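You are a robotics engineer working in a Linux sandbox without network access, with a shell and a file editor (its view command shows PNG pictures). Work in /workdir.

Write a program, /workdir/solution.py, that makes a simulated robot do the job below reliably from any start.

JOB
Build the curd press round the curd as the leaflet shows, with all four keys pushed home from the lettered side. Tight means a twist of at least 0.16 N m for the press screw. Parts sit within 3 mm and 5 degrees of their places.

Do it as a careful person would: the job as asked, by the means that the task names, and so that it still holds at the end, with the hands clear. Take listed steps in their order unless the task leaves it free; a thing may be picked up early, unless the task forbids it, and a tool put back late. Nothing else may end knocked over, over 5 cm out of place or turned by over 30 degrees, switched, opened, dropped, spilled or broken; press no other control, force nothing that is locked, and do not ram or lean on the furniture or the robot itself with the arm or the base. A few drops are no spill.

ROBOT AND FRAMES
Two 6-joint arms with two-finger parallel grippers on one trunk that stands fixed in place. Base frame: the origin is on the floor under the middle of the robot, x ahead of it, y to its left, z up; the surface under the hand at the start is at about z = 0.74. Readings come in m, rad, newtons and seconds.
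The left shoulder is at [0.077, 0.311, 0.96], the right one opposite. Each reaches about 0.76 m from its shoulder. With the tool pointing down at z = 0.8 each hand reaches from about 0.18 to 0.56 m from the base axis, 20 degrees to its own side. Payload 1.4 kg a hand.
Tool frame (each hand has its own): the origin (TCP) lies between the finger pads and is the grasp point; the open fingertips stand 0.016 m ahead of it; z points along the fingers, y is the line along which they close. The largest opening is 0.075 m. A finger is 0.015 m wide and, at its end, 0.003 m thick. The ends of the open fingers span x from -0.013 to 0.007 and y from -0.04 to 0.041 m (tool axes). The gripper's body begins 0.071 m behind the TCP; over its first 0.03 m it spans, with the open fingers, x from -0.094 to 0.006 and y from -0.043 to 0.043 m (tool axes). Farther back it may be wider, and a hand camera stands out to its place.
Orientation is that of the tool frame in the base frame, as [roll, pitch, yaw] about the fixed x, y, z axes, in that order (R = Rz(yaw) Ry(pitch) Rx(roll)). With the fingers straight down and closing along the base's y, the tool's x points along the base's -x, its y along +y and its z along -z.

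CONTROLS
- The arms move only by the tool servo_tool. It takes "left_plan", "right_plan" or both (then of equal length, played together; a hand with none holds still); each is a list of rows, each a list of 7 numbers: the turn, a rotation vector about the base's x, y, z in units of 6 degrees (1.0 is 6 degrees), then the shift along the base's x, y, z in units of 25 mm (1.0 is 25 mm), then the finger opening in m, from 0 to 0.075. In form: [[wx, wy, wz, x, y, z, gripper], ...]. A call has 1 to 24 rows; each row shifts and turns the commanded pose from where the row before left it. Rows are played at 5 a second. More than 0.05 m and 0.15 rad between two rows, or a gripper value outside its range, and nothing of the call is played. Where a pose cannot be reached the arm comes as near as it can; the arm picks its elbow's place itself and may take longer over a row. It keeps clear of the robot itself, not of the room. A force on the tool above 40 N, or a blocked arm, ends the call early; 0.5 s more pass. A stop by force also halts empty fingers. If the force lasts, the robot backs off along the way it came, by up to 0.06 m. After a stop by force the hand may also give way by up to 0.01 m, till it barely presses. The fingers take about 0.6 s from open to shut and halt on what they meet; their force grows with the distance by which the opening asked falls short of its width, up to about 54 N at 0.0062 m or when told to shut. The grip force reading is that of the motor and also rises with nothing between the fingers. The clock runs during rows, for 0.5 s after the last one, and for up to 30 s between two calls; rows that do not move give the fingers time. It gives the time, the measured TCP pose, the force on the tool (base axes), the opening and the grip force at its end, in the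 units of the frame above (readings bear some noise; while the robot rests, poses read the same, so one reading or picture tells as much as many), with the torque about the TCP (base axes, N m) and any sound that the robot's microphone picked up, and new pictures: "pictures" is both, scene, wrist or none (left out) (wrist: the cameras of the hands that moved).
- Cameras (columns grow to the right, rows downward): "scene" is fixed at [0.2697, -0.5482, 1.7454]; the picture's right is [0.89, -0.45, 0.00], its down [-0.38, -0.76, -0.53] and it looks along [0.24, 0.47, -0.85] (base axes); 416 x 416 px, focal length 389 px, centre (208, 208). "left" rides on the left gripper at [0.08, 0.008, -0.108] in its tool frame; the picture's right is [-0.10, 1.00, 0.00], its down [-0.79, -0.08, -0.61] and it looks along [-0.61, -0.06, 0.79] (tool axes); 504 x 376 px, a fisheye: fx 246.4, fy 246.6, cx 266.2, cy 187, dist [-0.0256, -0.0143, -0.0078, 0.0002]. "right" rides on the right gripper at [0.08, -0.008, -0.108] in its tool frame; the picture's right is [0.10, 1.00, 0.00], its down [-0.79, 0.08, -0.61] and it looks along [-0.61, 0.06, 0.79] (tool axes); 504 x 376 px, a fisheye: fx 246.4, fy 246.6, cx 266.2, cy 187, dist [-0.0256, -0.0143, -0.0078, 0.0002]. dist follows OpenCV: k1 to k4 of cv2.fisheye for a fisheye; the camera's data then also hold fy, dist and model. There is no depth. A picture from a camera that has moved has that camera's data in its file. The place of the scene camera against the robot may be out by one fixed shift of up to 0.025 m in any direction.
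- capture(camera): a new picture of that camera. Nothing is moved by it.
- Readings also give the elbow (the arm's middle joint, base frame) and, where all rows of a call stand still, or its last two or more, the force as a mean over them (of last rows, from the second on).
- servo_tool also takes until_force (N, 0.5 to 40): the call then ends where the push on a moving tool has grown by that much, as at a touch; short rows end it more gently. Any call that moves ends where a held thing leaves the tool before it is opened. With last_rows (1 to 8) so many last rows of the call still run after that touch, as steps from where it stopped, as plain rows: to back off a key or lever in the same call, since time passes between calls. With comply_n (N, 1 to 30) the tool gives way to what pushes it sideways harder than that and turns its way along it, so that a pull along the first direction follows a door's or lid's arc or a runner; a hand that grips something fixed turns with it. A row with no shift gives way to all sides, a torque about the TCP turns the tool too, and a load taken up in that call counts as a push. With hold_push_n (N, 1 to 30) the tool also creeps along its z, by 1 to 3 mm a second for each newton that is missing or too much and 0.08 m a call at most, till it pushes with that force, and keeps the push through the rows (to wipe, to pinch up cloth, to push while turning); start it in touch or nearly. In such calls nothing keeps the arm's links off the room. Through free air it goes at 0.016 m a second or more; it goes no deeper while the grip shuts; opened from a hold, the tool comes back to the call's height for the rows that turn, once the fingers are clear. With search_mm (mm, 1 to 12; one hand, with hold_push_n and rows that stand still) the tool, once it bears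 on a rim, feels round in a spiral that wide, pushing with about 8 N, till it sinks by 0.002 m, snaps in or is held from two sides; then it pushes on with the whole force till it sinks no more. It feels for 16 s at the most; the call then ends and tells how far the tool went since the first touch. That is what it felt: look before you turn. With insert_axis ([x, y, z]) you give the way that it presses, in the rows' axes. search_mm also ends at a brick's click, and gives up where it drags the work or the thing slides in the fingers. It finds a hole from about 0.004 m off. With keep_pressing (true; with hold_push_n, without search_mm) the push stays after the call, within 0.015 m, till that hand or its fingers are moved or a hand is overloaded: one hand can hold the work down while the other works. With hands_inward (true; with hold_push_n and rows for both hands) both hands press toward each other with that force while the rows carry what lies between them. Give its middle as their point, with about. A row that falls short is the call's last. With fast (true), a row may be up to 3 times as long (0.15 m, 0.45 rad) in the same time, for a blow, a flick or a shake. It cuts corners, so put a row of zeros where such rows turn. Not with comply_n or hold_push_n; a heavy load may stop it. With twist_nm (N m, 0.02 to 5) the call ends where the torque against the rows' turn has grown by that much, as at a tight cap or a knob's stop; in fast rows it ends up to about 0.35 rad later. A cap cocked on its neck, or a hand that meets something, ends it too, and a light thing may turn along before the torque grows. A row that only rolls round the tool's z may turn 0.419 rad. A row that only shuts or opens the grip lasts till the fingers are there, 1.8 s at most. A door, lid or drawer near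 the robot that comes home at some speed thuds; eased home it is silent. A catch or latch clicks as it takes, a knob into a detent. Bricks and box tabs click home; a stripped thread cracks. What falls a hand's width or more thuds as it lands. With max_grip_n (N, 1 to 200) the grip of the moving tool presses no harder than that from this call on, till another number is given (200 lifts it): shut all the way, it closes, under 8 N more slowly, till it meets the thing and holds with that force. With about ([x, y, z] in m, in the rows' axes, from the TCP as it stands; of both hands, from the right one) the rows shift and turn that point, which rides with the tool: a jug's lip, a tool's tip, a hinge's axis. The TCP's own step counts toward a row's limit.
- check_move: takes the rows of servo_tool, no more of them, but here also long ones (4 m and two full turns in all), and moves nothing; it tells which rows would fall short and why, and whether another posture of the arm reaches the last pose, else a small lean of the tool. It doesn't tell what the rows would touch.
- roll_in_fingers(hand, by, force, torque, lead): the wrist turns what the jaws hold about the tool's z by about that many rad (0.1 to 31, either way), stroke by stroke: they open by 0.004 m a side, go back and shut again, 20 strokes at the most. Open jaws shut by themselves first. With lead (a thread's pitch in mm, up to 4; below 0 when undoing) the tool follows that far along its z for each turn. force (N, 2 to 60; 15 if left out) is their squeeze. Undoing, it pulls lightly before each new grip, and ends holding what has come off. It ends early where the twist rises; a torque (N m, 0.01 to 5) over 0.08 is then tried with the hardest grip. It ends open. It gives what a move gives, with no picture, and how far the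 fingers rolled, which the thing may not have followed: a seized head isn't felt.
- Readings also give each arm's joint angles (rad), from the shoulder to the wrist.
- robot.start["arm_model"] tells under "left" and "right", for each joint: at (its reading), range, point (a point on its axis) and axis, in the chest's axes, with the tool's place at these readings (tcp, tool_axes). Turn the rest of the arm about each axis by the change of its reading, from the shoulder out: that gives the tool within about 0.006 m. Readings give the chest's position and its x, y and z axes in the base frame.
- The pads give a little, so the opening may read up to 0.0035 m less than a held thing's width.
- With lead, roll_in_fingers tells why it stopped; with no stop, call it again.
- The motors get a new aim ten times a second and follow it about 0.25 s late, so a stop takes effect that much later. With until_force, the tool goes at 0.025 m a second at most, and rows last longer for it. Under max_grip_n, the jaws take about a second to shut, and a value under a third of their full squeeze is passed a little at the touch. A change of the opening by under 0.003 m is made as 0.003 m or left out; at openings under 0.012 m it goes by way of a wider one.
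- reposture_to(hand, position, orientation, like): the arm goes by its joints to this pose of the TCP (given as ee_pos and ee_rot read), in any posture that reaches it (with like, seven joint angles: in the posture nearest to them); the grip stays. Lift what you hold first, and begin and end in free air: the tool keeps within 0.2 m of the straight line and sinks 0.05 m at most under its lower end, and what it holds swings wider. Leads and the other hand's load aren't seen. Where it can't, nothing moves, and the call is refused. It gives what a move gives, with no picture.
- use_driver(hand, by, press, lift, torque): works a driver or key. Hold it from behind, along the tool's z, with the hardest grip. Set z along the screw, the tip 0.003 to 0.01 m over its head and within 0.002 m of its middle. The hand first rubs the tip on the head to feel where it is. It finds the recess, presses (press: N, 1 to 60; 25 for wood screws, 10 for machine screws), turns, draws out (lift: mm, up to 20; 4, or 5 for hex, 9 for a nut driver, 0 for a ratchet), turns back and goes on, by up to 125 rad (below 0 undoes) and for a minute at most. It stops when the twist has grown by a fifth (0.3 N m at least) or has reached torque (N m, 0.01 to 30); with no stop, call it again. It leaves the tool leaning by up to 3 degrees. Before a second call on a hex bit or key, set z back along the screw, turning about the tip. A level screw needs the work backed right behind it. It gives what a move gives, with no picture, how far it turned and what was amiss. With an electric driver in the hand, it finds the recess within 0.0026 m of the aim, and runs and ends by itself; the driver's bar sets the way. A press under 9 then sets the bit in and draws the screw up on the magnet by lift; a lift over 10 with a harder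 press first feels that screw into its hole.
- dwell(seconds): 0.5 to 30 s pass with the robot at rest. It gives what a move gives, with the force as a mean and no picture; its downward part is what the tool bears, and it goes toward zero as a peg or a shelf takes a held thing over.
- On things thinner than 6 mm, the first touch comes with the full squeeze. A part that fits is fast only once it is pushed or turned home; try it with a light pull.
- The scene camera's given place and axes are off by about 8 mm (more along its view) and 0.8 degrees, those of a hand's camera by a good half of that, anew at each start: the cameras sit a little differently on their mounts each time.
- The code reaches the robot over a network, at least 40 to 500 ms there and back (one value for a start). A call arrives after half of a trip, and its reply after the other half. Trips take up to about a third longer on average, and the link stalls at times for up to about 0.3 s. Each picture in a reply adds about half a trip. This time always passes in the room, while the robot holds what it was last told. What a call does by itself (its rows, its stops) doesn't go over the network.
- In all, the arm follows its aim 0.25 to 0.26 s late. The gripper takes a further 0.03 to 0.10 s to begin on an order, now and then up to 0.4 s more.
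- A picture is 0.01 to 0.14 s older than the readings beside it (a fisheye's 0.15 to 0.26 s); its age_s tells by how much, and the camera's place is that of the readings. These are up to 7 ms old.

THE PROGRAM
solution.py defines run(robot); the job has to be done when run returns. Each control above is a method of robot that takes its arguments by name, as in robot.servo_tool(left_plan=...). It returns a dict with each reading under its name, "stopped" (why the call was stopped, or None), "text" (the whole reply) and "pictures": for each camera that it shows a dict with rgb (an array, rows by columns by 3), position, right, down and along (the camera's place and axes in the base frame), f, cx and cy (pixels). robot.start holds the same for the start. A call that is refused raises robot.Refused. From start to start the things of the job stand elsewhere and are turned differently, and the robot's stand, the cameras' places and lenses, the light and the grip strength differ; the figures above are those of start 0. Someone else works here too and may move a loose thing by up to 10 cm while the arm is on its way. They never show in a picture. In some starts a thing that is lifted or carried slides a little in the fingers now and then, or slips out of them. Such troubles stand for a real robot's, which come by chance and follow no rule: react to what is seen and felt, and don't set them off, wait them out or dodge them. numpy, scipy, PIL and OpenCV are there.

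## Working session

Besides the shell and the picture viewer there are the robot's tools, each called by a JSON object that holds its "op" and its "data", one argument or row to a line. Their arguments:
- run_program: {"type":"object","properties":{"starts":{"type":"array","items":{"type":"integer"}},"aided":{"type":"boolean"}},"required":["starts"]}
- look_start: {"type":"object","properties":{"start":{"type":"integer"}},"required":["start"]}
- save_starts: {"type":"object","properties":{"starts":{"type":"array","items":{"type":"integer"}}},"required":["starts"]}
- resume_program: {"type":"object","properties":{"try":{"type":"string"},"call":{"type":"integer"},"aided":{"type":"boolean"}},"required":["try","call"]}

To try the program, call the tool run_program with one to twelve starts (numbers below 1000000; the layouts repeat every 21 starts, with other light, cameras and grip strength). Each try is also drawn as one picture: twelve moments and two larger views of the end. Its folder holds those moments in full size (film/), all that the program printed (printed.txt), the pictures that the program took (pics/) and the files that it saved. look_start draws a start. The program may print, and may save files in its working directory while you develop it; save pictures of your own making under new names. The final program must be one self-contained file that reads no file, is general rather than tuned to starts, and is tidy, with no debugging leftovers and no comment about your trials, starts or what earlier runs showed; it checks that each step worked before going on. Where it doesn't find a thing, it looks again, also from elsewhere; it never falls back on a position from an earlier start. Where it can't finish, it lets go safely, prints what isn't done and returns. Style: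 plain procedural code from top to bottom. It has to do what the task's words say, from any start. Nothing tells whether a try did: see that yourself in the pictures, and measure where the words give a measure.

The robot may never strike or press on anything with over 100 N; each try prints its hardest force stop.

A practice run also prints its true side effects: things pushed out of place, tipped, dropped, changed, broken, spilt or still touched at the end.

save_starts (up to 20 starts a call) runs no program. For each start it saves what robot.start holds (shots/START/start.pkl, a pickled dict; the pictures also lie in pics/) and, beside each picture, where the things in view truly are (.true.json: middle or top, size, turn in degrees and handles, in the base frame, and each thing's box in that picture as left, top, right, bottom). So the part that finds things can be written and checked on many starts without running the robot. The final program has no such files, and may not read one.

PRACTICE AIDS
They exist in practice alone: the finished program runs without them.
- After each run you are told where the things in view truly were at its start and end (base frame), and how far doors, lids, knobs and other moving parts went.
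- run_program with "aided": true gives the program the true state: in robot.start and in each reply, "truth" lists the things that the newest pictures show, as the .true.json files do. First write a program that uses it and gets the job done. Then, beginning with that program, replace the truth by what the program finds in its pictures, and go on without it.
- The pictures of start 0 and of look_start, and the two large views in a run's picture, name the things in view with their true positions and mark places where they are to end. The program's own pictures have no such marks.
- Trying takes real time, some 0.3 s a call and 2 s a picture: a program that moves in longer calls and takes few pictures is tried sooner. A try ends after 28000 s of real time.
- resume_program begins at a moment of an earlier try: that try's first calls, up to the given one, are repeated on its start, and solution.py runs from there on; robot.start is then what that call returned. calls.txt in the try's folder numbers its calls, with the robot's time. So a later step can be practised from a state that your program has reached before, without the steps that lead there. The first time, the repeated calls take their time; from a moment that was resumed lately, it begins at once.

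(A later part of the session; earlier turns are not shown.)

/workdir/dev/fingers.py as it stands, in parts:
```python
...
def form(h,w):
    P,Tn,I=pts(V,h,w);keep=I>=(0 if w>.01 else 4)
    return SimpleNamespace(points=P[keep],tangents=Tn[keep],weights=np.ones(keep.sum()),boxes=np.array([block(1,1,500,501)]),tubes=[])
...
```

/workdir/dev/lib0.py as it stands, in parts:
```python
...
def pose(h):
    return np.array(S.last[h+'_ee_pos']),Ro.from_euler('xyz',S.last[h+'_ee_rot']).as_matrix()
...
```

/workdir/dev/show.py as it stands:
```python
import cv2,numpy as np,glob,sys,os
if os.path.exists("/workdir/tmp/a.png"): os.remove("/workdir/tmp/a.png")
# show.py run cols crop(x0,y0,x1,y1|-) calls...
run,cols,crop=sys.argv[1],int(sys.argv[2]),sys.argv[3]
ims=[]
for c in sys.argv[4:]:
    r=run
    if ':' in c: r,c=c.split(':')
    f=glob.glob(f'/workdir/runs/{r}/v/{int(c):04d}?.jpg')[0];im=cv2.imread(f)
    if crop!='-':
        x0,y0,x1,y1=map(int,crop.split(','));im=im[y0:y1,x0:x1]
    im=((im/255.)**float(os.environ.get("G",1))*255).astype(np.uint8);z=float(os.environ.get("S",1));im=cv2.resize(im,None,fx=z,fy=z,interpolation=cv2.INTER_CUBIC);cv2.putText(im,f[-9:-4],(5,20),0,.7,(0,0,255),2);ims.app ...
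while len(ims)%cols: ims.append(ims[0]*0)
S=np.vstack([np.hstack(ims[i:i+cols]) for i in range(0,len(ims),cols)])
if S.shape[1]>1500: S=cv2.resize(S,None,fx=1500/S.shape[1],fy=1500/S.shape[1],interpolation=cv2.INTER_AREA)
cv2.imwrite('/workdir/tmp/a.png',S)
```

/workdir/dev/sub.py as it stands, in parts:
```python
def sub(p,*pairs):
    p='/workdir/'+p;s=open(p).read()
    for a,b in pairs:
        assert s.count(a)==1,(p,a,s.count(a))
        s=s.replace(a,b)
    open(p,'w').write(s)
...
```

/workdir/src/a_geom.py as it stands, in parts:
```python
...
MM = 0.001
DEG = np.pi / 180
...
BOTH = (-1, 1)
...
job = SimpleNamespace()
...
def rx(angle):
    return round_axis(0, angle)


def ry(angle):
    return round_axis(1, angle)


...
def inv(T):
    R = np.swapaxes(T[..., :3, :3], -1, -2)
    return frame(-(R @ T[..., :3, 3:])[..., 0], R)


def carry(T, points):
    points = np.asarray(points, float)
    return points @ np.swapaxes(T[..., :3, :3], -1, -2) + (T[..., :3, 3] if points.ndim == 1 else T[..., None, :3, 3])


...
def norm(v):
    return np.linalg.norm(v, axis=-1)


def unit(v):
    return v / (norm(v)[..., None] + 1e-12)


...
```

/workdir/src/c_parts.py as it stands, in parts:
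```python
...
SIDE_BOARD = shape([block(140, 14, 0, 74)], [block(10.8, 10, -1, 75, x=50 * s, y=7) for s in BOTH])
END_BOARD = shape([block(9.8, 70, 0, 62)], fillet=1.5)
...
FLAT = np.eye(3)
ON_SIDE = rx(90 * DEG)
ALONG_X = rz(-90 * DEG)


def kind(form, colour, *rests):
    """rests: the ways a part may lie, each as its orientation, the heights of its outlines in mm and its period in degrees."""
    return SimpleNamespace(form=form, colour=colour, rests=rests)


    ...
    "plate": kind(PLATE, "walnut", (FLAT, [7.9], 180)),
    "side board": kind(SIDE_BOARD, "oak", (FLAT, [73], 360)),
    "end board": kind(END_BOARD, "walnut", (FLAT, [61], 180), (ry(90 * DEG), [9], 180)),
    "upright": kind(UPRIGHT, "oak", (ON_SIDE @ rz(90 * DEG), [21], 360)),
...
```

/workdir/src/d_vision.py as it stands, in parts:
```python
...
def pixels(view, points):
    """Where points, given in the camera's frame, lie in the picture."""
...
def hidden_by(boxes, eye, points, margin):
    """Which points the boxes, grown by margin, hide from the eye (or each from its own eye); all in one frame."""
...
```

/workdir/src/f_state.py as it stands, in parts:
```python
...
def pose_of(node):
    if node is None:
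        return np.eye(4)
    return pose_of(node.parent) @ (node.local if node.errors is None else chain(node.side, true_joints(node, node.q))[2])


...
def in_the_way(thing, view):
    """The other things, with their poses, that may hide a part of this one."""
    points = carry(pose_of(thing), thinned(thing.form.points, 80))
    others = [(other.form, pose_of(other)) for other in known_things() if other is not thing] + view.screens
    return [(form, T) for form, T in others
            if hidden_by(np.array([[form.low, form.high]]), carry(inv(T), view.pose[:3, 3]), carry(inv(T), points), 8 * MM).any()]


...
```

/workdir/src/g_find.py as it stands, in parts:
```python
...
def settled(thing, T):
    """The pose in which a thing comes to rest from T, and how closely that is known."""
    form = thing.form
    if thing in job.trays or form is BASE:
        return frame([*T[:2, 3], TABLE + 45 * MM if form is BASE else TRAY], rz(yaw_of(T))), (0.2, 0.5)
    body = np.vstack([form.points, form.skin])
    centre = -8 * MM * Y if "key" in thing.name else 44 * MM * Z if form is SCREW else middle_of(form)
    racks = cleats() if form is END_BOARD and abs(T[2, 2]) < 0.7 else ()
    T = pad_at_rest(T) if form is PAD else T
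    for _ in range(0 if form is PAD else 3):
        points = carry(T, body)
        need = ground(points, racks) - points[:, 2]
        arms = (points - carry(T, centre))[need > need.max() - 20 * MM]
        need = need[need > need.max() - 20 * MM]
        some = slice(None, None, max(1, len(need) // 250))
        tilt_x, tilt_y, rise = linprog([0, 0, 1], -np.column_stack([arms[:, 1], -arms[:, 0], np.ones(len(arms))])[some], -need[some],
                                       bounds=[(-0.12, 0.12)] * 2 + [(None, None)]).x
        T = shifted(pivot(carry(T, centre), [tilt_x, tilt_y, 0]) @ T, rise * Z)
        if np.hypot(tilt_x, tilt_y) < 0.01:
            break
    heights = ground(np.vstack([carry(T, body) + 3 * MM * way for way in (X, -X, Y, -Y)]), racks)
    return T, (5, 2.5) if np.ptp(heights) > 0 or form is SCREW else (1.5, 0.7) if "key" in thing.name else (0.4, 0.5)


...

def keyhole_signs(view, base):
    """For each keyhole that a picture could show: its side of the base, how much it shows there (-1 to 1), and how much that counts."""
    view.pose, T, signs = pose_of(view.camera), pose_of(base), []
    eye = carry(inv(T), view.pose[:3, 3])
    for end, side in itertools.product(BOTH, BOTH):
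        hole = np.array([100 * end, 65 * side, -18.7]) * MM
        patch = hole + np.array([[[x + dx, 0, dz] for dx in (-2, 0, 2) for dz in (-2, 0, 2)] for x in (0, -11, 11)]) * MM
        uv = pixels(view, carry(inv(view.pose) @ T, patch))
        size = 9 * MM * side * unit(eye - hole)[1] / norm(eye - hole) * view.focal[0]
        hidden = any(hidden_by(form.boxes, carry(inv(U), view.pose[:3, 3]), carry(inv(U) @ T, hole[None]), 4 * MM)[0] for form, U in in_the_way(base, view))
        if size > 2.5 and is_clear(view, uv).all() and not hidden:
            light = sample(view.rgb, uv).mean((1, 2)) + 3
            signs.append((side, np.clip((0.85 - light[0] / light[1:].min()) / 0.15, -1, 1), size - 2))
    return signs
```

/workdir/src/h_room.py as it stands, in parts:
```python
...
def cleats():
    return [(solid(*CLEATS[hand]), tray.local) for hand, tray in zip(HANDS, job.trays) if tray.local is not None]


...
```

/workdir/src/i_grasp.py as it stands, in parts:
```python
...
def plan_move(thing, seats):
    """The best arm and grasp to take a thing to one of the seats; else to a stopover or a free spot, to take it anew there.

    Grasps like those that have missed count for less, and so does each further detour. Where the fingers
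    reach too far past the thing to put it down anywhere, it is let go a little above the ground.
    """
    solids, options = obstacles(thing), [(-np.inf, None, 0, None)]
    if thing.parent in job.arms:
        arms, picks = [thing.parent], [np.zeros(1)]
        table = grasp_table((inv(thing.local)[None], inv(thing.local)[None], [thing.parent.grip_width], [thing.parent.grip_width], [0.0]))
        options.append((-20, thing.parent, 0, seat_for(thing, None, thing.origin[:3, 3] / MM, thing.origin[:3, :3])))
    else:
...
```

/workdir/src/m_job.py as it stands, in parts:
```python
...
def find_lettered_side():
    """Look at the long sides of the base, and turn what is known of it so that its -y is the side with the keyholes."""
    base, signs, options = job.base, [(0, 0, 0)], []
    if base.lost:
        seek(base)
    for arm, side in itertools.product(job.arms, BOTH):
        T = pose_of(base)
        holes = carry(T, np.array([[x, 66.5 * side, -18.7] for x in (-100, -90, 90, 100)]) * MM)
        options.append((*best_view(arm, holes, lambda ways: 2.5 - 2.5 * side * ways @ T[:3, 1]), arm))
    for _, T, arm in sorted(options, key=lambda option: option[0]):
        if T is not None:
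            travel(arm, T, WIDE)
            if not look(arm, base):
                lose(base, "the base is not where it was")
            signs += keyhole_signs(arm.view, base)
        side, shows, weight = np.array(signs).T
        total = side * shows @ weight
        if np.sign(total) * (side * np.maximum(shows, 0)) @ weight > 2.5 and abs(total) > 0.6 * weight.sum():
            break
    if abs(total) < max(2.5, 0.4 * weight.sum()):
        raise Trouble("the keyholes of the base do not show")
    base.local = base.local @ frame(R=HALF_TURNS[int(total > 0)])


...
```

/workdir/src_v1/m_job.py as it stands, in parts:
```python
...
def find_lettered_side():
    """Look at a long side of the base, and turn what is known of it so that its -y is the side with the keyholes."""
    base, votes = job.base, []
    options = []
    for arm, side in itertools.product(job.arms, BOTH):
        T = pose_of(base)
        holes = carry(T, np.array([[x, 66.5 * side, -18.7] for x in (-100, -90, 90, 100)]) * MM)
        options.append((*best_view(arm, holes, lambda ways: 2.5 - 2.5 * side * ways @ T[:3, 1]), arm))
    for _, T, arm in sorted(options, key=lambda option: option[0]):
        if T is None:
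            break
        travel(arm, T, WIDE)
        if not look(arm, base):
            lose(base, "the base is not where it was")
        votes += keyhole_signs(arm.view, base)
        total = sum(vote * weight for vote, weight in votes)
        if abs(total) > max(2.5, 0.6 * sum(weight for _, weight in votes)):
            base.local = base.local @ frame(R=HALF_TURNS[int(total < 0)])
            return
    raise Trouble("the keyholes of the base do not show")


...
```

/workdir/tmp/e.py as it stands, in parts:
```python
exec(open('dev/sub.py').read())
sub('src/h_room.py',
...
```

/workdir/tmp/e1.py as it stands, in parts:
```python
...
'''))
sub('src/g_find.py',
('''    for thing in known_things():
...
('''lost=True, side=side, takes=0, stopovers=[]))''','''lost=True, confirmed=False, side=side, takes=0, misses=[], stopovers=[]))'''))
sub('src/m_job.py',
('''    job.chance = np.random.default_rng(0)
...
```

```bash
cd /workdir && grep -E "PRINT|EXAMINE|fits False|FORCED|GAVE|find .* True|plan (cu|fo|pa)" runs/031_start64/log.txt | awk '$1>30' | grep -v "not finished" | sed 's/PRINT Trying again: //; s/  */ /g; s/the fingers/fing/' | awk '{ $2=""; print }' | cut -c1-110 | awk '{k=$2 $3 $4; c[k]++; if (c[k]<=4) print}' | head -70; sed -n '/^ *84 /,/^ *88 /p' runs/031_start67/log.txt | cut -c1-160
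```

```text
72  plan curd left -0.0 direct pt [ 0. 0. 20.] lean 7 skew 0 seat [420. -5. 793.]
82  plan curd left -0.0 direct pt [ 0.05 0.07 18.56] lean 7 skew 0 seat [420. -5. 793.]
84  FORCED DROP curd 7 of 18
86  the curd slipped out of fing
101  find curd True 0.7 [444. 202. 760.]
101  plan curd left -0.06 direct pt [ 0. 0. 20.] lean 6 skew 0 seat [420. -5. 793.]
103  the curd lies otherwise than was thought
103  plan curd left -0.57 direct pt [ 0. 0. 28.] lean 1 skew 0 seat [420. -5. 793.]
105  the curd lies otherwise than was thought
109  the curd lies otherwise than was thought
117  fing missed the curd
135  find curd True 0.44 [440. 217. 766.]
138  the curd is not where it was
156  find curd True 0.49 [441. 218. 765.]
163  fing do not get round the curd
181  find curd True 0.42 [361. 470. 770.]
185  the curd lies otherwise than was thought
188  the curd is not where it was
206  plan curd right -0.4 direct pt [ 0. 0. 28.] lean 7 skew 0 seat [420. -5. 793.]
209  the curd is not where it was
224  the curd is not where it was
245  GAVE UP the curd could not be put in its place
396  plan follower left -0.0 direct pt [ 0. 0. 22.] lean 7 skew 0 seat [420. -5. 833.]
407  plan follower left -0.0 direct pt [-0.82 -0.68 21.95] lean 6 skew 0 seat [420. -5. 833.]
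409  FORCED DROP follower 15 of 20
411  the follower slipped out of fing
429  the follower is nowhere to be seen
447  the follower is nowhere to be seen
465  the follower is nowhere to be seen
483  the follower is nowhere to be seen
519  find follower True 0.4 [ 350. -342. 769.]
519  plan follower right -0.33 direct pt [ 0. 0. 26.] lean 18 skew 0 seat [419. -4. 833.]
576  find follower True 0.38 [ 386. -129. 765.]
576  plan follower right -0.32 direct pt [ 0. 0. 26.] lean 11 skew 0 seat [419. -4. 833.]
615  find follower True 0.37 [454. 168. 756.]
615  plan follower left -0.0 direct pt [ 0. 0. 22.] lean 6 skew 0 seat [419. -4. 833.]
618  GAVE UP the follower could not be put in its place
622  find pad True 0.62 [641. 303. 749.]
622  plan pad left -2.21 staging pt [ 0. 4. 13.] lean 30 skew 0 seat [360. 325. 753.]
636  plan pad left -2.48 staging pt [ 0.02 -0.76 8.74] lean 30 skew 0 seat [360. 325. 753.]
637  FORCED DROP pad 8 of 14
639  the pad slipped out of fing
643  find pad True 0.73 [560. 304. 759.]
643  plan pad left -1.24 direct pt [ 0. 0. 19.] lean 12 skew 0 seat [454. 168. 764.]
653  plan pad left -1.11 direct pt [-0.22 0.23 17.62] lean 12 skew 0 seat [454. 168. 764.]
691  the pad did not go in
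704  find base True 0.6 [419. -5. 765.]
759  the pad did not go in
763  find base True 0.55 [419. -6. 765.]
821  the pad did not go in
830  find base True 0.62 [419. -6. 765.]
884  the pad did not go in
888  find base True 0.56 [419. -5. 765.]
986  fits False foot [-0.7 3. -4.9] rot [-0.6 -0.8 0.1] [0.09 0.04] -> foot [-0.7 3. -4.9] rot [-0.6 -0.8 0.1]
986  EXAMINE
989  fits False foot [-0.7 3. -4.9] rot [-0.6 -0.8 0.1] [0.05 0.03] -> foot [-0.7 3. -4.9] rot [-0.6 -0.8 0.1]
989  the pad has not stayed in its place
989  GAVE UP the pad could not be put in its place
  84  164.9 FORCED DROP curd 10 of 17
  84  169.5 move l at [421.  23. 846.] len 343 err [ 2.  -1.3  4.3] w 39.0
  85  173.3 move r at [ 422. -111.  817.] len 408 err [-0.8 -0.2  0.3] w 74.9
  85  173.3 PRINT Trying again: operands could not be broadcast together with shapes (0,) (3,) 
  85  173.3 plan curd left -0.0 direct pt [ 0.39  0.05 18.77] lean 6 skew 0 seat [420.  24. 793.]
  85  173.3 CHECKPOINT put
  86  177.2 move r at [ 292. -449. 1000.] len 407 err [ 1.9  1.3 -0.3] w 74.9
  88  180.4 fingers l 63.0 -> 63.4 F 0.1 moved [ 0.1  0.5 -0.4]
```

```bash
cd /workdir && ls runs/031_start64/v | awk '($0>"0088" && $0<"0120") || ($0>"0410" && $0<"0422")' | tr '\n' ' '; grep -E "^ *(10[0-9]|11[0-7]|41[2-9]) " runs/031_start64/log.txt | grep -E "look|find" | cut -c1-200
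```

```text
0089r.jpg 0091r.jpg 0093r.jpg 0095r.jpg 0097r.jpg 0099l.jpg 0101l.jpg 0103l.jpg 0105l.jpg 0107l.jpg 0109l.jpg 0111l.jpg 0113l.jpg 0119l.jpg 0413l.jpg 0415l.jpg 0417l.jpg 0419l.jpg 0421l.jpg  101  173.1 look l left t 0.88/208/2 d1.8,0.2 | base 0.87/1203/2 d0.3,0.1 T [-34.6 206.  -16.8] est [  0.6   2.5 -25.2] tilt 90 yaw 13.0
 101  173.1 find curd True 0.7 [444. 202. 760.]
 103  176.8 look l curd 0.47/322/18 d11.5,7.4 T [-34.6 206.  -16.9] est [-19.9 213.4 -23.2] tilt 90 yaw 13.0
 105  178.7 look l curd 0.48/349/20 d12.6,2.2 T [-34.5 206.  -16.9] est [-30.7 212.  -18.4] tilt 90 yaw 13.0
 107  180.8 look l curd 0.54/350/10 d2.4,1.6 T [-34.5 206.  -16.9] est [-32.2 211.9 -17. ] tilt 90 yaw 13.0
 109  182.6 look l curd 0.43/393/8 d9.3,10.4 T [-34.5 206.  -16.9] est [-24.6 217.1 -18.3] tilt 90 yaw 13.0
 111  184.6 look l curd 0.62/357/38 d5.3,8.3 T [-34.5 206.  -16.9] est [-27.4 212.7 -18.8] tilt 90 yaw 13.0
 113  186.7 look l curd 0.38/358/7 d5.9,3.9 T [-34.5 206.  -16.9] est [-21.7 212.2 -19.2] tilt 90 yaw 13.0
 413  681.1 look l base 0.66/411/15 d2.0,0.4 T d[-1. 11. 51.] tilt 0 yaw -81.0
 413  681.1 find follower False 0.0 False
 415  684.5 look l left t 0.90/326/38 d3.2,0.6 | right  0.75/195/20 d3.9,0.4 | base 0.79/803/5 d0.8,0.1 T d[-1. 11. 51.] tilt 0 yaw -81.0
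 415  684.5 find follower False 0.32 False
 417  688.2 look l base! 0.77/97/46 d0.0,0.0 T d[-1. 11. 51.] tilt 0 yaw -81.0
 417  688.2 find follower False 0.32 False
 419  691.9 look l left t! 0.83/662/71 d0.0,0.0 | base 0.89/486/0 d0.3,0.0 T d[-1. 11. 51.] tilt 0 yaw -81.0
 419  691.9 find follower False 0.31 False
```

```bash
cd /workdir && G=.8 python3 dev/show.py 031_start64 3 - 99 101 103 413 415 419 2>&1 | tail -1
```

```text
(no output)
```

View /workdir/tmp/a.png

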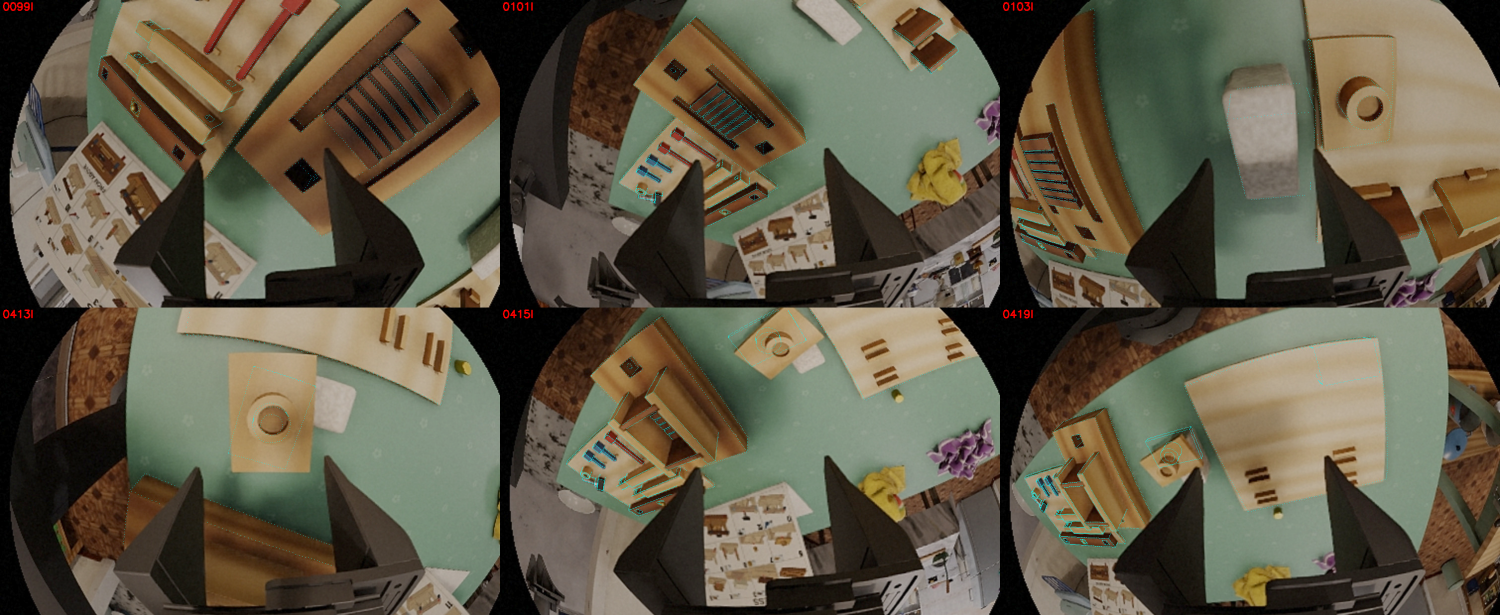

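```bash
cd /workdir && grep -c "left the tool" runs/031_*/log.txt | tr '\n' ' '; awk '$1>=64 && $1<=165' runs/031_start63/log.txt | grep -E "plan|PRINT|fits|is_in|enter|look l" | cut -c1-175 | sed 's/  */ /g' | awk 'NR<12 || NR>34' | head -50
```

```text
runs/031_start61/log.txt:0 runs/031_start63/log.txt:0 runs/031_start64/log.txt:0 runs/031_start65/log.txt:0 runs/031_start66/log.txt:0 runs/031_start67/log.txt:0 runs/031_start68/log.txt:0 runs/031_start69/log.txt:0 runs/031_start70/log.txt:1 runs/031_start71/log.txt:0 runs/031_start72/log.txt:0 runs/031_start82/log.txt:0  64 121.7 look l base 0.87/1121/1 d0.3,0.1 T d[ -8. 158. 8.] tilt 8 yaw -97.0
 64 121.7 PRINT Trying again: no hand can take the plate to its place
 66 126.8 look l base 0.97/150/0 d0.2,0.0 T d[11. -4. 6.] tilt 8 yaw -97.0
 66 126.8 plan plate left -3.29 direct pt [-30. 0. 13.] lean 42 skew 0 seat [420. -2. 782.]
 68 133.4 look l plate 0.56/479/4 d1.2,1.4 T d[14. -4. 6.] tilt 8 yaw -97.0
 70 135.7 look l plate 0.48/470/5 d0.9,0.5 T d[14. -3. 6.] tilt 8 yaw -97.0
 76 144.1 look l plate! 0.39/631/2 d0.0,0.0 T d[13. -2. 6.] tilt 8 yaw -99.0
 76 144.1 plan plate left -1.1 direct pt [-30.42 0. 13.4 ] lean 41 skew 0 seat [420. -2. 782.]
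 79 153.8 look l base 0.78/1153/1 d0.4,0.1 | plate! 0.37/630/3 d0.0,0.0 T [ 4.8 1. 30.5] est [ 3.8 1. 24.5] tilt 5 yaw 180.0
 82 157.1 look l base 0.75/1422/2 d0.2,0.1 | plate 0.63/572/1 d0.6,0.2 T [ 3.6 -2.3 16.5] est [ 3.1 -1.6 15.8] tilt 5 yaw 180.0
 85 164.0 enter 2 foot [-0.3 -2.2 11. ] rot [-4.1 -3.3 -0.4] toe [ 0.1 -2.1 6.4] F [-1.2 1.2 -1. ]
 144 288.8 plan plate left -0.31 direct pt [-15.37 -0.05 13.17] lean 20 skew 0 seat [420. -2. 782.]
 149 306.9 look l base 0.89/1155/5 d1.0,0.4 | plate 0.69/993/1 d0.2,0.3 T [ 4.7 2.1 26.5] est [ 4.7 2. 25.4] tilt 4 yaw 1.0
 152 309.6 look l base 0.86/1246/1 d0.4,0.1 | plate 0.70/1003/2 d0.3,0.4 T [ 2.5 -1.6 16.5] est [ 3.2 -1.8 16.3] tilt 5 yaw 0.0
 155 316.5 enter 2 foot [-0.3 0.4 1.7] rot [-3.8 -2.7 -0.2] toe [-0.1 0.4 -2.3] F [-1.2 1.2 -1. ]
 156 319.9 enter 2 foot [-1.2 0.6 0.4] rot [ 0.2 0.2 -0.1] F [-0. -0. -1.5]
 158 322.1 look l base 0.87/1183/2 d0.8,0.1 | plate 0.69/880/2 d0.5,1.8 T [-1. -0.3 4.5] est [-0.9 -0. 3.5] tilt 2 yaw 0.0
 159 322.1 is_in True foot [-1.1 0.1 1.2] rot [ 0.3 2. -0.1]
 162 326.6 look l base 0.91/1146/1 d0.6,0.1 | plate 0.72/762/0 d0.3,0.4 T [-1. -0.3 4.5] est [-1. -0. 3.9] tilt 2 yaw 0.0
 163 326.6 fits True foot [-1.2 0. 1.3] rot [0.7 2.5 0. ] [0.68 0.69] -> foot [-0.7 0.1 0.6] rot [ 0.3 2. -0.1]
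 163 326.6 plan upright right -0.23 direct pt [ 0. 0. 100.] lean 27 skew 0 seat [517. -27. 753.]
```

```bash
cd /workdir && cp -r src keep/src_b && python3 - <<'EOF'
exec(open('dev/sub.py').read())
sub('src/c_parts.py',
("""ON_SIDE = rx(90 * DEG)
""","""ON_SIDE = rx(90 * DEG)
ON_END = ry(90 * DEG)
"""),
("""kind(SIDE_BOARD, "oak", (FLAT, [73], 360)),""","""kind(SIDE_BOARD, "oak", (FLAT, [73], 360), (ON_SIDE, [13], 180), (ON_SIDE.T, [13], 180), (ON_END, [139], 360)),"""),
("(ry(90 * DEG), [9], 180)","(ON_END, [9], 180)"))
sub('src/g_find.py',
("racks = cleats() if form is END_BOARD and abs(T[2, 2]) < 0.7 else ()","""racks = cleats() if "board" in thing.name and abs(T[2, 2]) < 0.7 else ()"""),
('''def keyhole_signs(view, base):
    """For each keyhole that a picture could show: its side of the base, how much it shows there (-1 to 1), and how much that counts."""
    view.pose, T, signs = pose_of(view.camera), pose_of(base), []
    eye = carry(inv(T), view.pose[:3, 3])
    for end, side in itertools.product(BOTH, BOTH):
        hole = np.array([100 * end, 65 * side, -18.7]) * MM
        patch = hole + np.array([[[x + dx, 0, dz] for dx in (-2, 0, 2) for dz in (-2, 0, 2)] for x in (0, -11, 11)]) * MM
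        uv = pixels(view, carry(inv(view.pose) @ T, patch))
        size = 9 * MM * side * unit(eye - hole)[1] / norm(eye - hole) * view.focal[0]
        hidden = any(hidden_by(form.boxes, carry(inv(U), view.pose[:3, 3]), carry(inv(U) @ T, hole[None]), 4 * MM)[0] for form, U in in_the_way(base, view))
''','''# Where the keyholes of a part are if it lies as believed (1) or the other way round (-1): on which face, where (mm), and which way the face runs on.
KEYHOLES = {
    "base": [(-side, side * Y, (100 * end, 65 * side, -18.7), X) for end in BOTH for side in BOTH],
    "upright": [(sign, s * face, s * face * half + z * Z, Z) for sign, face in ((1, Y), (-1, X)) for s in BOTH for half, z in ((13, 13), (9, 159.5))]}


def keyhole_signs(view, thing):
    """For each keyhole that a picture could show: its sign, how much it shows there (-1 to 1), and how much that counts."""
    view.pose, T, signs = pose_of(view.camera), pose_of(thing), [(0, 0, 0)]
    eye = carry(inv(T), view.pose[:3, 3])
    for sign, face, place, along in KEYHOLES[thing.name]:
        hole = np.array(place) * MM
        patch = hole + np.array([[(x + a) * along + b * np.cross(face, along) for a in (-2, 0, 2) for b in (-2, 0, 2)] for x in (0, -10, 10)]) * MM
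        uv = pixels(view, carry(inv(view.pose) @ T, patch))
        size = 9 * MM * unit(eye - hole) @ face / norm(eye - hole) * view.focal[0]
        hidden = any(hidden_by(form.boxes, carry(inv(U), view.pose[:3, 3]), carry(inv(U) @ T, hole[None]), 4 * MM)[0] for form, U in in_the_way(thing, view))
'''),
("signs.append((side, np.clip","signs.append((sign, np.clip"))
sub('src/m_job.py',
("base, signs, options = job.base, [(0, 0, 0)], []","base, signs, options = job.base, [(0, 0, 0)], []"),
("""        side, shows, weight = np.array(signs).T
        total = side * shows @ weight
        if np.sign(total) * (side * np.maximum(shows, 0))""","""        sign, shows, weight = np.array(signs).T
        total = sign * shows @ weight
        if np.sign(total) * (sign * np.maximum(shows, 0))"""),
("HALF_TURNS[int(total > 0)]","HALF_TURNS[int(total < 0)]"))
EOF
grep -n "def in_the_way" -A14 src/*.py | head -30; cat src/f_state.py | sed -n 1,140p
```

```text
src/f_state.py:160:def in_the_way(thing, view):
src/f_state.py-161-    """The other things, with their poses, that may hide a part of this one."""
src/f_state.py-162-    points = carry(pose_of(thing), thinned(thing.form.points, 80))
src/f_state.py-163-    others = [(other.form, pose_of(other)) for other in known_things() if other is not thing] + view.screens
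src/f_state.py-164-    return [(form, T) for form, T in others
src/f_state.py-165-            if hidden_by(np.array([[form.low, form.high]]), carry(inv(T), view.pose[:3, 3]), carry(inv(T), points), 8 * MM).any()]
src/f_state.py-166-
src/f_state.py-167-
src/f_state.py-168-def expectation(view, thing, point):
src/f_state.py-169-    """The relation of a thing to a camera, with what no picture can tell added to its covariance."""
src/f_state.py-170-    H, covariance = relation(thing, view.camera, point)
src/f_state.py-171-    sight = point - view.pose[:3, 3]
src/f_state.py-172-    covariance += spread(0.15, 0.1 + 0.7 * norm(sight))
src/f_state.py-173-    covariance[3:, 3:] += np.outer(sight, sight) * 0.003 ** 2
src/f_state.py-174-    return H, covariance


# ---------------------------------------------------------------- what is known: a tree of poses and their joint covariance

SKEW = 1.5 * DEG
WOBBLE = 0.35 * DEG


class Node(SimpleNamespace):
    """A pose in the tree; it equals only itself."""
    __eq__, __hash__ = object.__eq__, object.__hash__


def spread(turns, shifts, axes=np.eye(3)):
    """The covariance of a pose known within turns (degrees) and shifts (mm) along the axes."""
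    R = np.kron(np.eye(2), axes[:3, :3])
    return R @ np.diag(np.r_[np.ones(3) * turns * DEG, np.ones(3) * shifts * MM] ** 2) @ R.T


def add_node(parent, local, covariance, **more):
    first = len(job.covariance)
    job.covariance = np.pad(job.covariance, (0, len(covariance)))
    job.covariance[first:, first:] = covariance
    job.nodes.append(Node(parent=parent, local=local, slot=slice(first, len(job.covariance)), errors=None, **more))
    return job.nodes[-1]


def add_arm(name):
    """An arm hangs on a shoulder and carries a camera; each of its joints reads off by a fixed and a changing angle."""
    side = SIDE[name]
    shoulder = add_node(None, frame([0.06, 0.3 * side, 0.96], rx(0.3 * DEG * side) @ ry(-0.7 * DEG)), spread(0.5, 3))
    arm = add_node(shoulder, None, np.diag(np.repeat([SKEW, WOBBLE], 6) ** 2), name=name, side=side, held=None, view=None,
                   command=None, opening=WIDE, read=np.zeros(6), play=np.zeros(6))
    arm.errors = np.zeros(12)
    arm.camera = add_node(arm, nominal_mount(side), spread(0.5, 4.5))
    return arm


def attach(thing, parent, local, covariance):
    """Forget all that was known of where a thing is, and put it anew on a parent (None: the room)."""
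    job.covariance[thing.slot] = job.covariance[:, thing.slot] = 0
    job.covariance[thing.slot, thing.slot] = covariance
    thing.parent, thing.local = parent, local


def loosen(thing, covariance):
    job.covariance[thing.slot, thing.slot] += covariance


def true_joints(arm, q):
    return q + arm.errors[:6] + arm.errors[6:]


def pose_of(node):
    if node is None:
        return np.eye(4)
    return pose_of(node.parent) @ (node.local if node.errors is None else chain(node.side, true_joints(node, node.q))[2])


def lever(offset):
    """What a nudge of a rigid body amounts to at a point that lies off its origin."""
    M = np.eye(6)
    M[3:, :3] = np.cross(np.eye(3), offset).T
    return M


def joint_jacobian(side, q):
    axes, points, T = chain(side, q)
    return np.swapaxes(np.concatenate([axes, np.cross(axes, T[..., None, :3, 3] - points)], -1), -1, -2)


def sensitivity(node, point):
    """How each unknown nudges a node, taken at a point that rides with it."""
    J = np.zeros((6, len(job.covariance)))
    while node is not None:
        own = lever(point - pose_of(node)[:3, 3]) @ np.kron(np.eye(2), pose_of(node.parent)[:3, :3])
        J[:, node.slot] = own if node.errors is None else np.tile(own @ joint_jacobian(node.side, true_joints(node, node.q)), 2)
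        node = node.parent
    return J


def relation(node, other, point=None):
    """The sensitivity and the covariance of a node's pose relative to another."""
    point = pose_of(node)[:3, 3] if point is None else point
    H = sensitivity(node, point) - sensitivity(other, point)
    return H, H @ job.covariance @ H.T


def learn(H, before, off, after):
    """Take in that a relation, known within before, has turned out to be off by off, within after."""
    gain = job.covariance @ H.T @ np.linalg.inv(before)
    job.covariance -= gain @ (before - after) @ gain.T
    job.covariance = (job.covariance + job.covariance.T) / 2
    change = gain @ off
    for node in job.nodes:
        if node.errors is not None:
            node.errors = node.errors + change[node.slot]
        elif node.local is not None:
            node.local = nudged(node.local, change[node.slot])


def age_wobble(arm):
    """What was learnt of the changing part of an arm's errors fades as its posture changes."""
    keep = np.exp(-0.5 * (norm(arm.q - arm.q_seen) / 0.8) ** 2 - 0.008 * (norm(arm.q - arm.q_seen) > 0.002))
    rows = np.arange(arm.slot.start + 6, arm.slot.stop)
    arm.errors[6:] *= keep
    job.covariance[rows] *= keep
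    job.covariance[:, rows] *= keep
    job.covariance[rows, rows] += (1 - keep ** 2) * WOBBLE ** 2
    arm.q_seen = arm.q


def take_readings(reply):
    """The joints' angles are what the motors read, less backlash and flexing. An arm without a command is commanded to where it is."""
    for arm in job.arms:
        tool = frame(reply[arm.name + "_ee_pos"], Rotation.from_euler("xyz", reply[arm.name + "_ee_rot"]).as_matrix())
        read = joints_for(arm.side, shifted(tool, -np.array([0.06, 0.3 * arm.side, 0.96])))
        if np.isnan(read).any():
            read = np.delete(reply[arm.name + "_joint angles"], 2)
        if arm.command is None:
            arm.command, arm.slack, arm.hoped = read, np.zeros(6), np.inf
        arm.play = np.where(np.abs(read - arm.read) < 0.01, np.clip(arm.play + (read - arm.read) / 0.001, -1, 1), arm.slack)
        arm.read, arm.q = read, read - arm.play * JOINT_BACKLASH - (arm.command - read) * JOINT_FLEX
        arm.width, arm.twist = reply[arm.name + "_gripper_width"], reply[arm.name + "_ft_torque"][2]


# ---------------------------------------------------------------- seeing things

def take_view(arm, picture):
    age_wobble(arm)
    arm.view = make_view(picture)
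    other = other_arm(arm)
    arm.view.camera, arm.view.screens = arm.camera, arm_solids(other, other.q, other.width)
    mask_gripper(arm.view, arm)


def edges_only(points, tangents, weights):
    return SimpleNamespace(points=points, tangents=tangents, weights=weights, bevels=0 * points, boxes=np.zeros((0, 2, 3)), tubes=[])
```

```bash
cd /workdir; ls; ls src keep dev; wc -l src/*; diff -rq src keep/src_b; cat dev/mk.sh; cat dev/cfg.json
```

```text
__pycache__
dev
keep
pics
runs
shots
solution.py
src
src_v1
src_v2
src_v3
src_v4
src_v5
src_v6
src_v7
src_v8
start0
tmp
dev:
at.sh
calib0.pkl
calib0.py
calib1.py
calib2.py
calib3.py
cam.py
cfg.json
ck.py
close0.py
colours.py
dbg.py
det.py
entries.py
exp1.py
exp2.py
exp3.py
exp4.py
exp5.py
extra0.pkl
extra1.pkl
extra10.pkl
extra11.pkl
extra12.pkl
extra13.pkl
extra14.pkl
extra15.pkl
extra16.pkl
extra17.pkl
extra18.pkl
extra19.pkl
extra2.pkl
extra3.pkl
extra4.pkl
extra5.pkl
extra6.pkl
extra7.pkl
extra8.pkl
extra9.pkl
fake.py
fingers.py
fl.py
flat.py
grooves.py
hook.py
kin.py
lg.sh
lib0.py
m_base.py
m_parts.py
mk.sh
mounts.pkl
ms.py
pics.py
rep.py
sheet.py
show.py
study.py
sub.py
t.py
takes.py
truth.py
x1.py
x10.py
x11.py
x12.py
x2.py
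x3.py
x4.py
x5.py
x6.py
x7.py
x8.py
x9.py
y1.py
y2.py
z1.py
z2.py
zoom.py

keep:
final_a.py
src_a
src_b

src:
a_geom.py
b_shapes.py
c_parts.py
d_vision.py
e_hand.py
f_state.py
g_find.py
h_room.py
i_grasp.py
j_move.py
k_skills.py
l_screw.py
m_job.py
   188 src/a_geom.py
   116 src/b_shapes.py
    72 src/c_parts.py
   230 src/d_vision.py
    25 src/e_hand.py
   220 src/f_state.py
   311 src/g_find.py
   144 src/h_room.py
   284 src/i_grasp.py
   307 src/j_move.py
   474 src/k_skills.py
   118 src/l_screw.py
   174 src/m_job.py
  2663 total
Files src/c_parts.py and keep/src_b/c_parts.py differ
Files src/g_find.py and keep/src_b/g_find.py differ
Files src/m_job.py and keep/src_b/m_job.py differ
#!/bin/bash
# dev/mk.sh [final]
cd /workdir
if [ "$1" = final ]; then cat src/*.py > solution.py; else cat src/*.py dev/hook.py $1 > solution.py; fi
python3 -m py_compile solution.py && wc -l solution.py
{"tries": 12, "steps": {"63": [1, 2, 10, 11], "66": [1, 2, 10, 11], "69": [1, 2, 10, 11], "72": [1, 2, 10, 11], "64": [1, 2, 3, 4, 5, 6, 7, 8, 9], "67": [1, 2, 3, 4, 5, 6, 7, 8, 9], "70": [1, 2, 3, 4, 5, 6, 7, 8, 9], "61": [1, 2, 3, 4, 5, 6, 7, 8, 9], "65": [1, 10, 11, 12, 13, 14, 15, 16, 17], "68": [1, 10, 11, 12, 13, 14, 15, 16, 17], "71": [1, 10, 11, 12, 13, 14, 15, 16, 17], "82": [1, 10, 11, 12, 13, 14, 15, 16, 17]}, "drops": {"63": [2, 10, 11], "66": [2, 10, 11], "69": [2, 10, 11], "72": [2, 10, 11], "64": [3, 8, 9], "67": [3, 8, 9], "70": [3, 8, 9], "61": [3, 8, 9], "65": [12, 13, 14, 15, 16, 17], "68": [12, 13, 14, 15, 16, 17], "71": [12, 13, 14, 15, 16, 17], "82": [12, 13, 14, 15, 16, 17]}}
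```

```bash
cd /workdir; diff -u keep/src_b src | head -300
```

```text
diff -u keep/src_b/c_parts.py src/c_parts.py
--- keep/src_b/c_parts.py	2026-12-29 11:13:56.154727801 +0000
+++ src/c_parts.py	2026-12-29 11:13:56.174075224 +0000
@@ -39,6 +39,7 @@
 
 FLAT = np.eye(3)
 ON_SIDE = rx(90 * DEG)
+ON_END = ry(90 * DEG)
 ALONG_X = rz(-90 * DEG)
 
 
@@ -56,8 +57,8 @@
     "short key": kind(SHORT_KEY, "blue", (FLAT, [11], 360)),
     "curd": kind(CURD, "white", (FLAT, [39], 180)),
     "plate": kind(PLATE, "walnut", (FLAT, [7.9], 180)),
-    "side board": kind(SIDE_BOARD, "oak", (FLAT, [73], 360)),
-    "end board": kind(END_BOARD, "walnut", (FLAT, [61], 180), (ry(90 * DEG), [9], 180)),
+    "side board": kind(SIDE_BOARD, "oak", (FLAT, [73], 360), (ON_SIDE, [13], 180), (ON_SIDE.T, [13], 180), (ON_END, [139], 360)),
+    "end board": kind(END_BOARD, "walnut", (FLAT, [61], 180), (ON_END, [9], 180)),
     "upright": kind(UPRIGHT, "oak", (ON_SIDE @ rz(90 * DEG), [21], 360)),
     "follower": kind(FOLLOWER, "oak", (FLAT, [9, 30], 180)),
     "holder": kind(HOLDER, "oak", (FLAT, [19], 1)),
diff -u keep/src_b/g_find.py src/g_find.py
--- keep/src_b/g_find.py	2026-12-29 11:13:56.157540123 +0000
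+++ src/g_find.py	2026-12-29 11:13:56.175303025 +0000
@@ -135,7 +135,7 @@
         return frame([*T[:2, 3], TABLE + 45 * MM if form is BASE else TRAY], rz(yaw_of(T))), (0.2, 0.5)
     body = np.vstack([form.points, form.skin])
     centre = -8 * MM * Y if "key" in thing.name else 44 * MM * Z if form is SCREW else middle_of(form)
-    racks = cleats() if form is END_BOARD and abs(T[2, 2]) < 0.7 else ()
+    racks = cleats() if "board" in thing.name and abs(T[2, 2]) < 0.7 else ()
     T = pad_at_rest(T) if form is PAD else T
     for _ in range(0 if form is PAD else 3):
         points = carry(T, body)
@@ -289,17 +289,23 @@
     return (near, min(inner * arm.side, outer * arm.side)), (far, max(inner * arm.side, outer * arm.side))
 
 
-def keyhole_signs(view, base):
-    """For each keyhole that a picture could show: its side of the base, how much it shows there (-1 to 1), and how much that counts."""
-    view.pose, T, signs = pose_of(view.camera), pose_of(base), []
+# Where the keyholes of a part are if it lies as believed (1) or the other way round (-1): on which face, where (mm), and which way the face runs on.
+KEYHOLES = {
+    "base": [(-side, side * Y, (100 * end, 65 * side, -18.7), X) for end in BOTH for side in BOTH],
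+    "upright": [(sign, s * face, s * face * half + z * Z, Z) for sign, face in ((1, Y), (-1, X)) for s in BOTH for half, z in ((13, 13), (9, 159.5))]}
+
+
+def keyhole_signs(view, thing):
+    """For each keyhole that a picture could show: its sign, how much it shows there (-1 to 1), and how much that counts."""
+    view.pose, T, signs = pose_of(view.camera), pose_of(thing), [(0, 0, 0)]
     eye = carry(inv(T), view.pose[:3, 3])
-    for end, side in itertools.product(BOTH, BOTH):
-        hole = np.array([100 * end, 65 * side, -18.7]) * MM
-        patch = hole + np.array([[[x + dx, 0, dz] for dx in (-2, 0, 2) for dz in (-2, 0, 2)] for x in (0, -11, 11)]) * MM
+    for sign, face, place, along in KEYHOLES[thing.name]:
+        hole = np.array(place) * MM
+        patch = hole + np.array([[(x + a) * along + b * np.cross(face, along) for a in (-2, 0, 2) for b in (-2, 0, 2)] for x in (0, -10, 10)]) * MM
         uv = pixels(view, carry(inv(view.pose) @ T, patch))
-        size = 9 * MM * side * unit(eye - hole)[1] / norm(eye - hole) * view.focal[0]
-        hidden = any(hidden_by(form.boxes, carry(inv(U), view.pose[:3, 3]), carry(inv(U) @ T, hole[None]), 4 * MM)[0] for form, U in in_the_way(base, view))
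+        size = 9 * MM * unit(eye - hole) @ face / norm(eye - hole) * view.focal[0]
+        hidden = any(hidden_by(form.boxes, carry(inv(U), view.pose[:3, 3]), carry(inv(U) @ T, hole[None]), 4 * MM)[0] for form, U in in_the_way(thing, view))
         if size > 2.5 and is_clear(view, uv).all() and not hidden:
             light = sample(view.rgb, uv).mean((1, 2)) + 3
-            signs.append((side, np.clip((0.85 - light[0] / light[1:].min()) / 0.15, -1, 1), size - 2))
+            signs.append((sign, np.clip((0.85 - light[0] / light[1:].min()) / 0.15, -1, 1), size - 2))
     return signs
diff -u keep/src_b/m_job.py src/m_job.py
--- keep/src_b/m_job.py	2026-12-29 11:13:56.157557253 +0000
+++ src/m_job.py	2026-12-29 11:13:56.175497985 +0000
@@ -70,13 +70,13 @@
             if not look(arm, base):
                 lose(base, "the base is not where it was")
             signs += keyhole_signs(arm.view, base)
-        side, shows, weight = np.array(signs).T
-        total = side * shows @ weight
-        if np.sign(total) * (side * np.maximum(shows, 0)) @ weight > 2.5 and abs(total) > 0.6 * weight.sum():
+        sign, shows, weight = np.array(signs).T
+        total = sign * shows @ weight
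+        if np.sign(total) * (sign * np.maximum(shows, 0)) @ weight > 2.5 and abs(total) > 0.6 * weight.sum():
             break
     if abs(total) < max(2.5, 0.4 * weight.sum()):
         raise Trouble("the keyholes of the base do not show")
-    base.local = base.local @ frame(R=HALF_TURNS[int(total > 0)])
+    base.local = base.local @ frame(R=HALF_TURNS[int(total < 0)])
 
 
 def base_seats():
```

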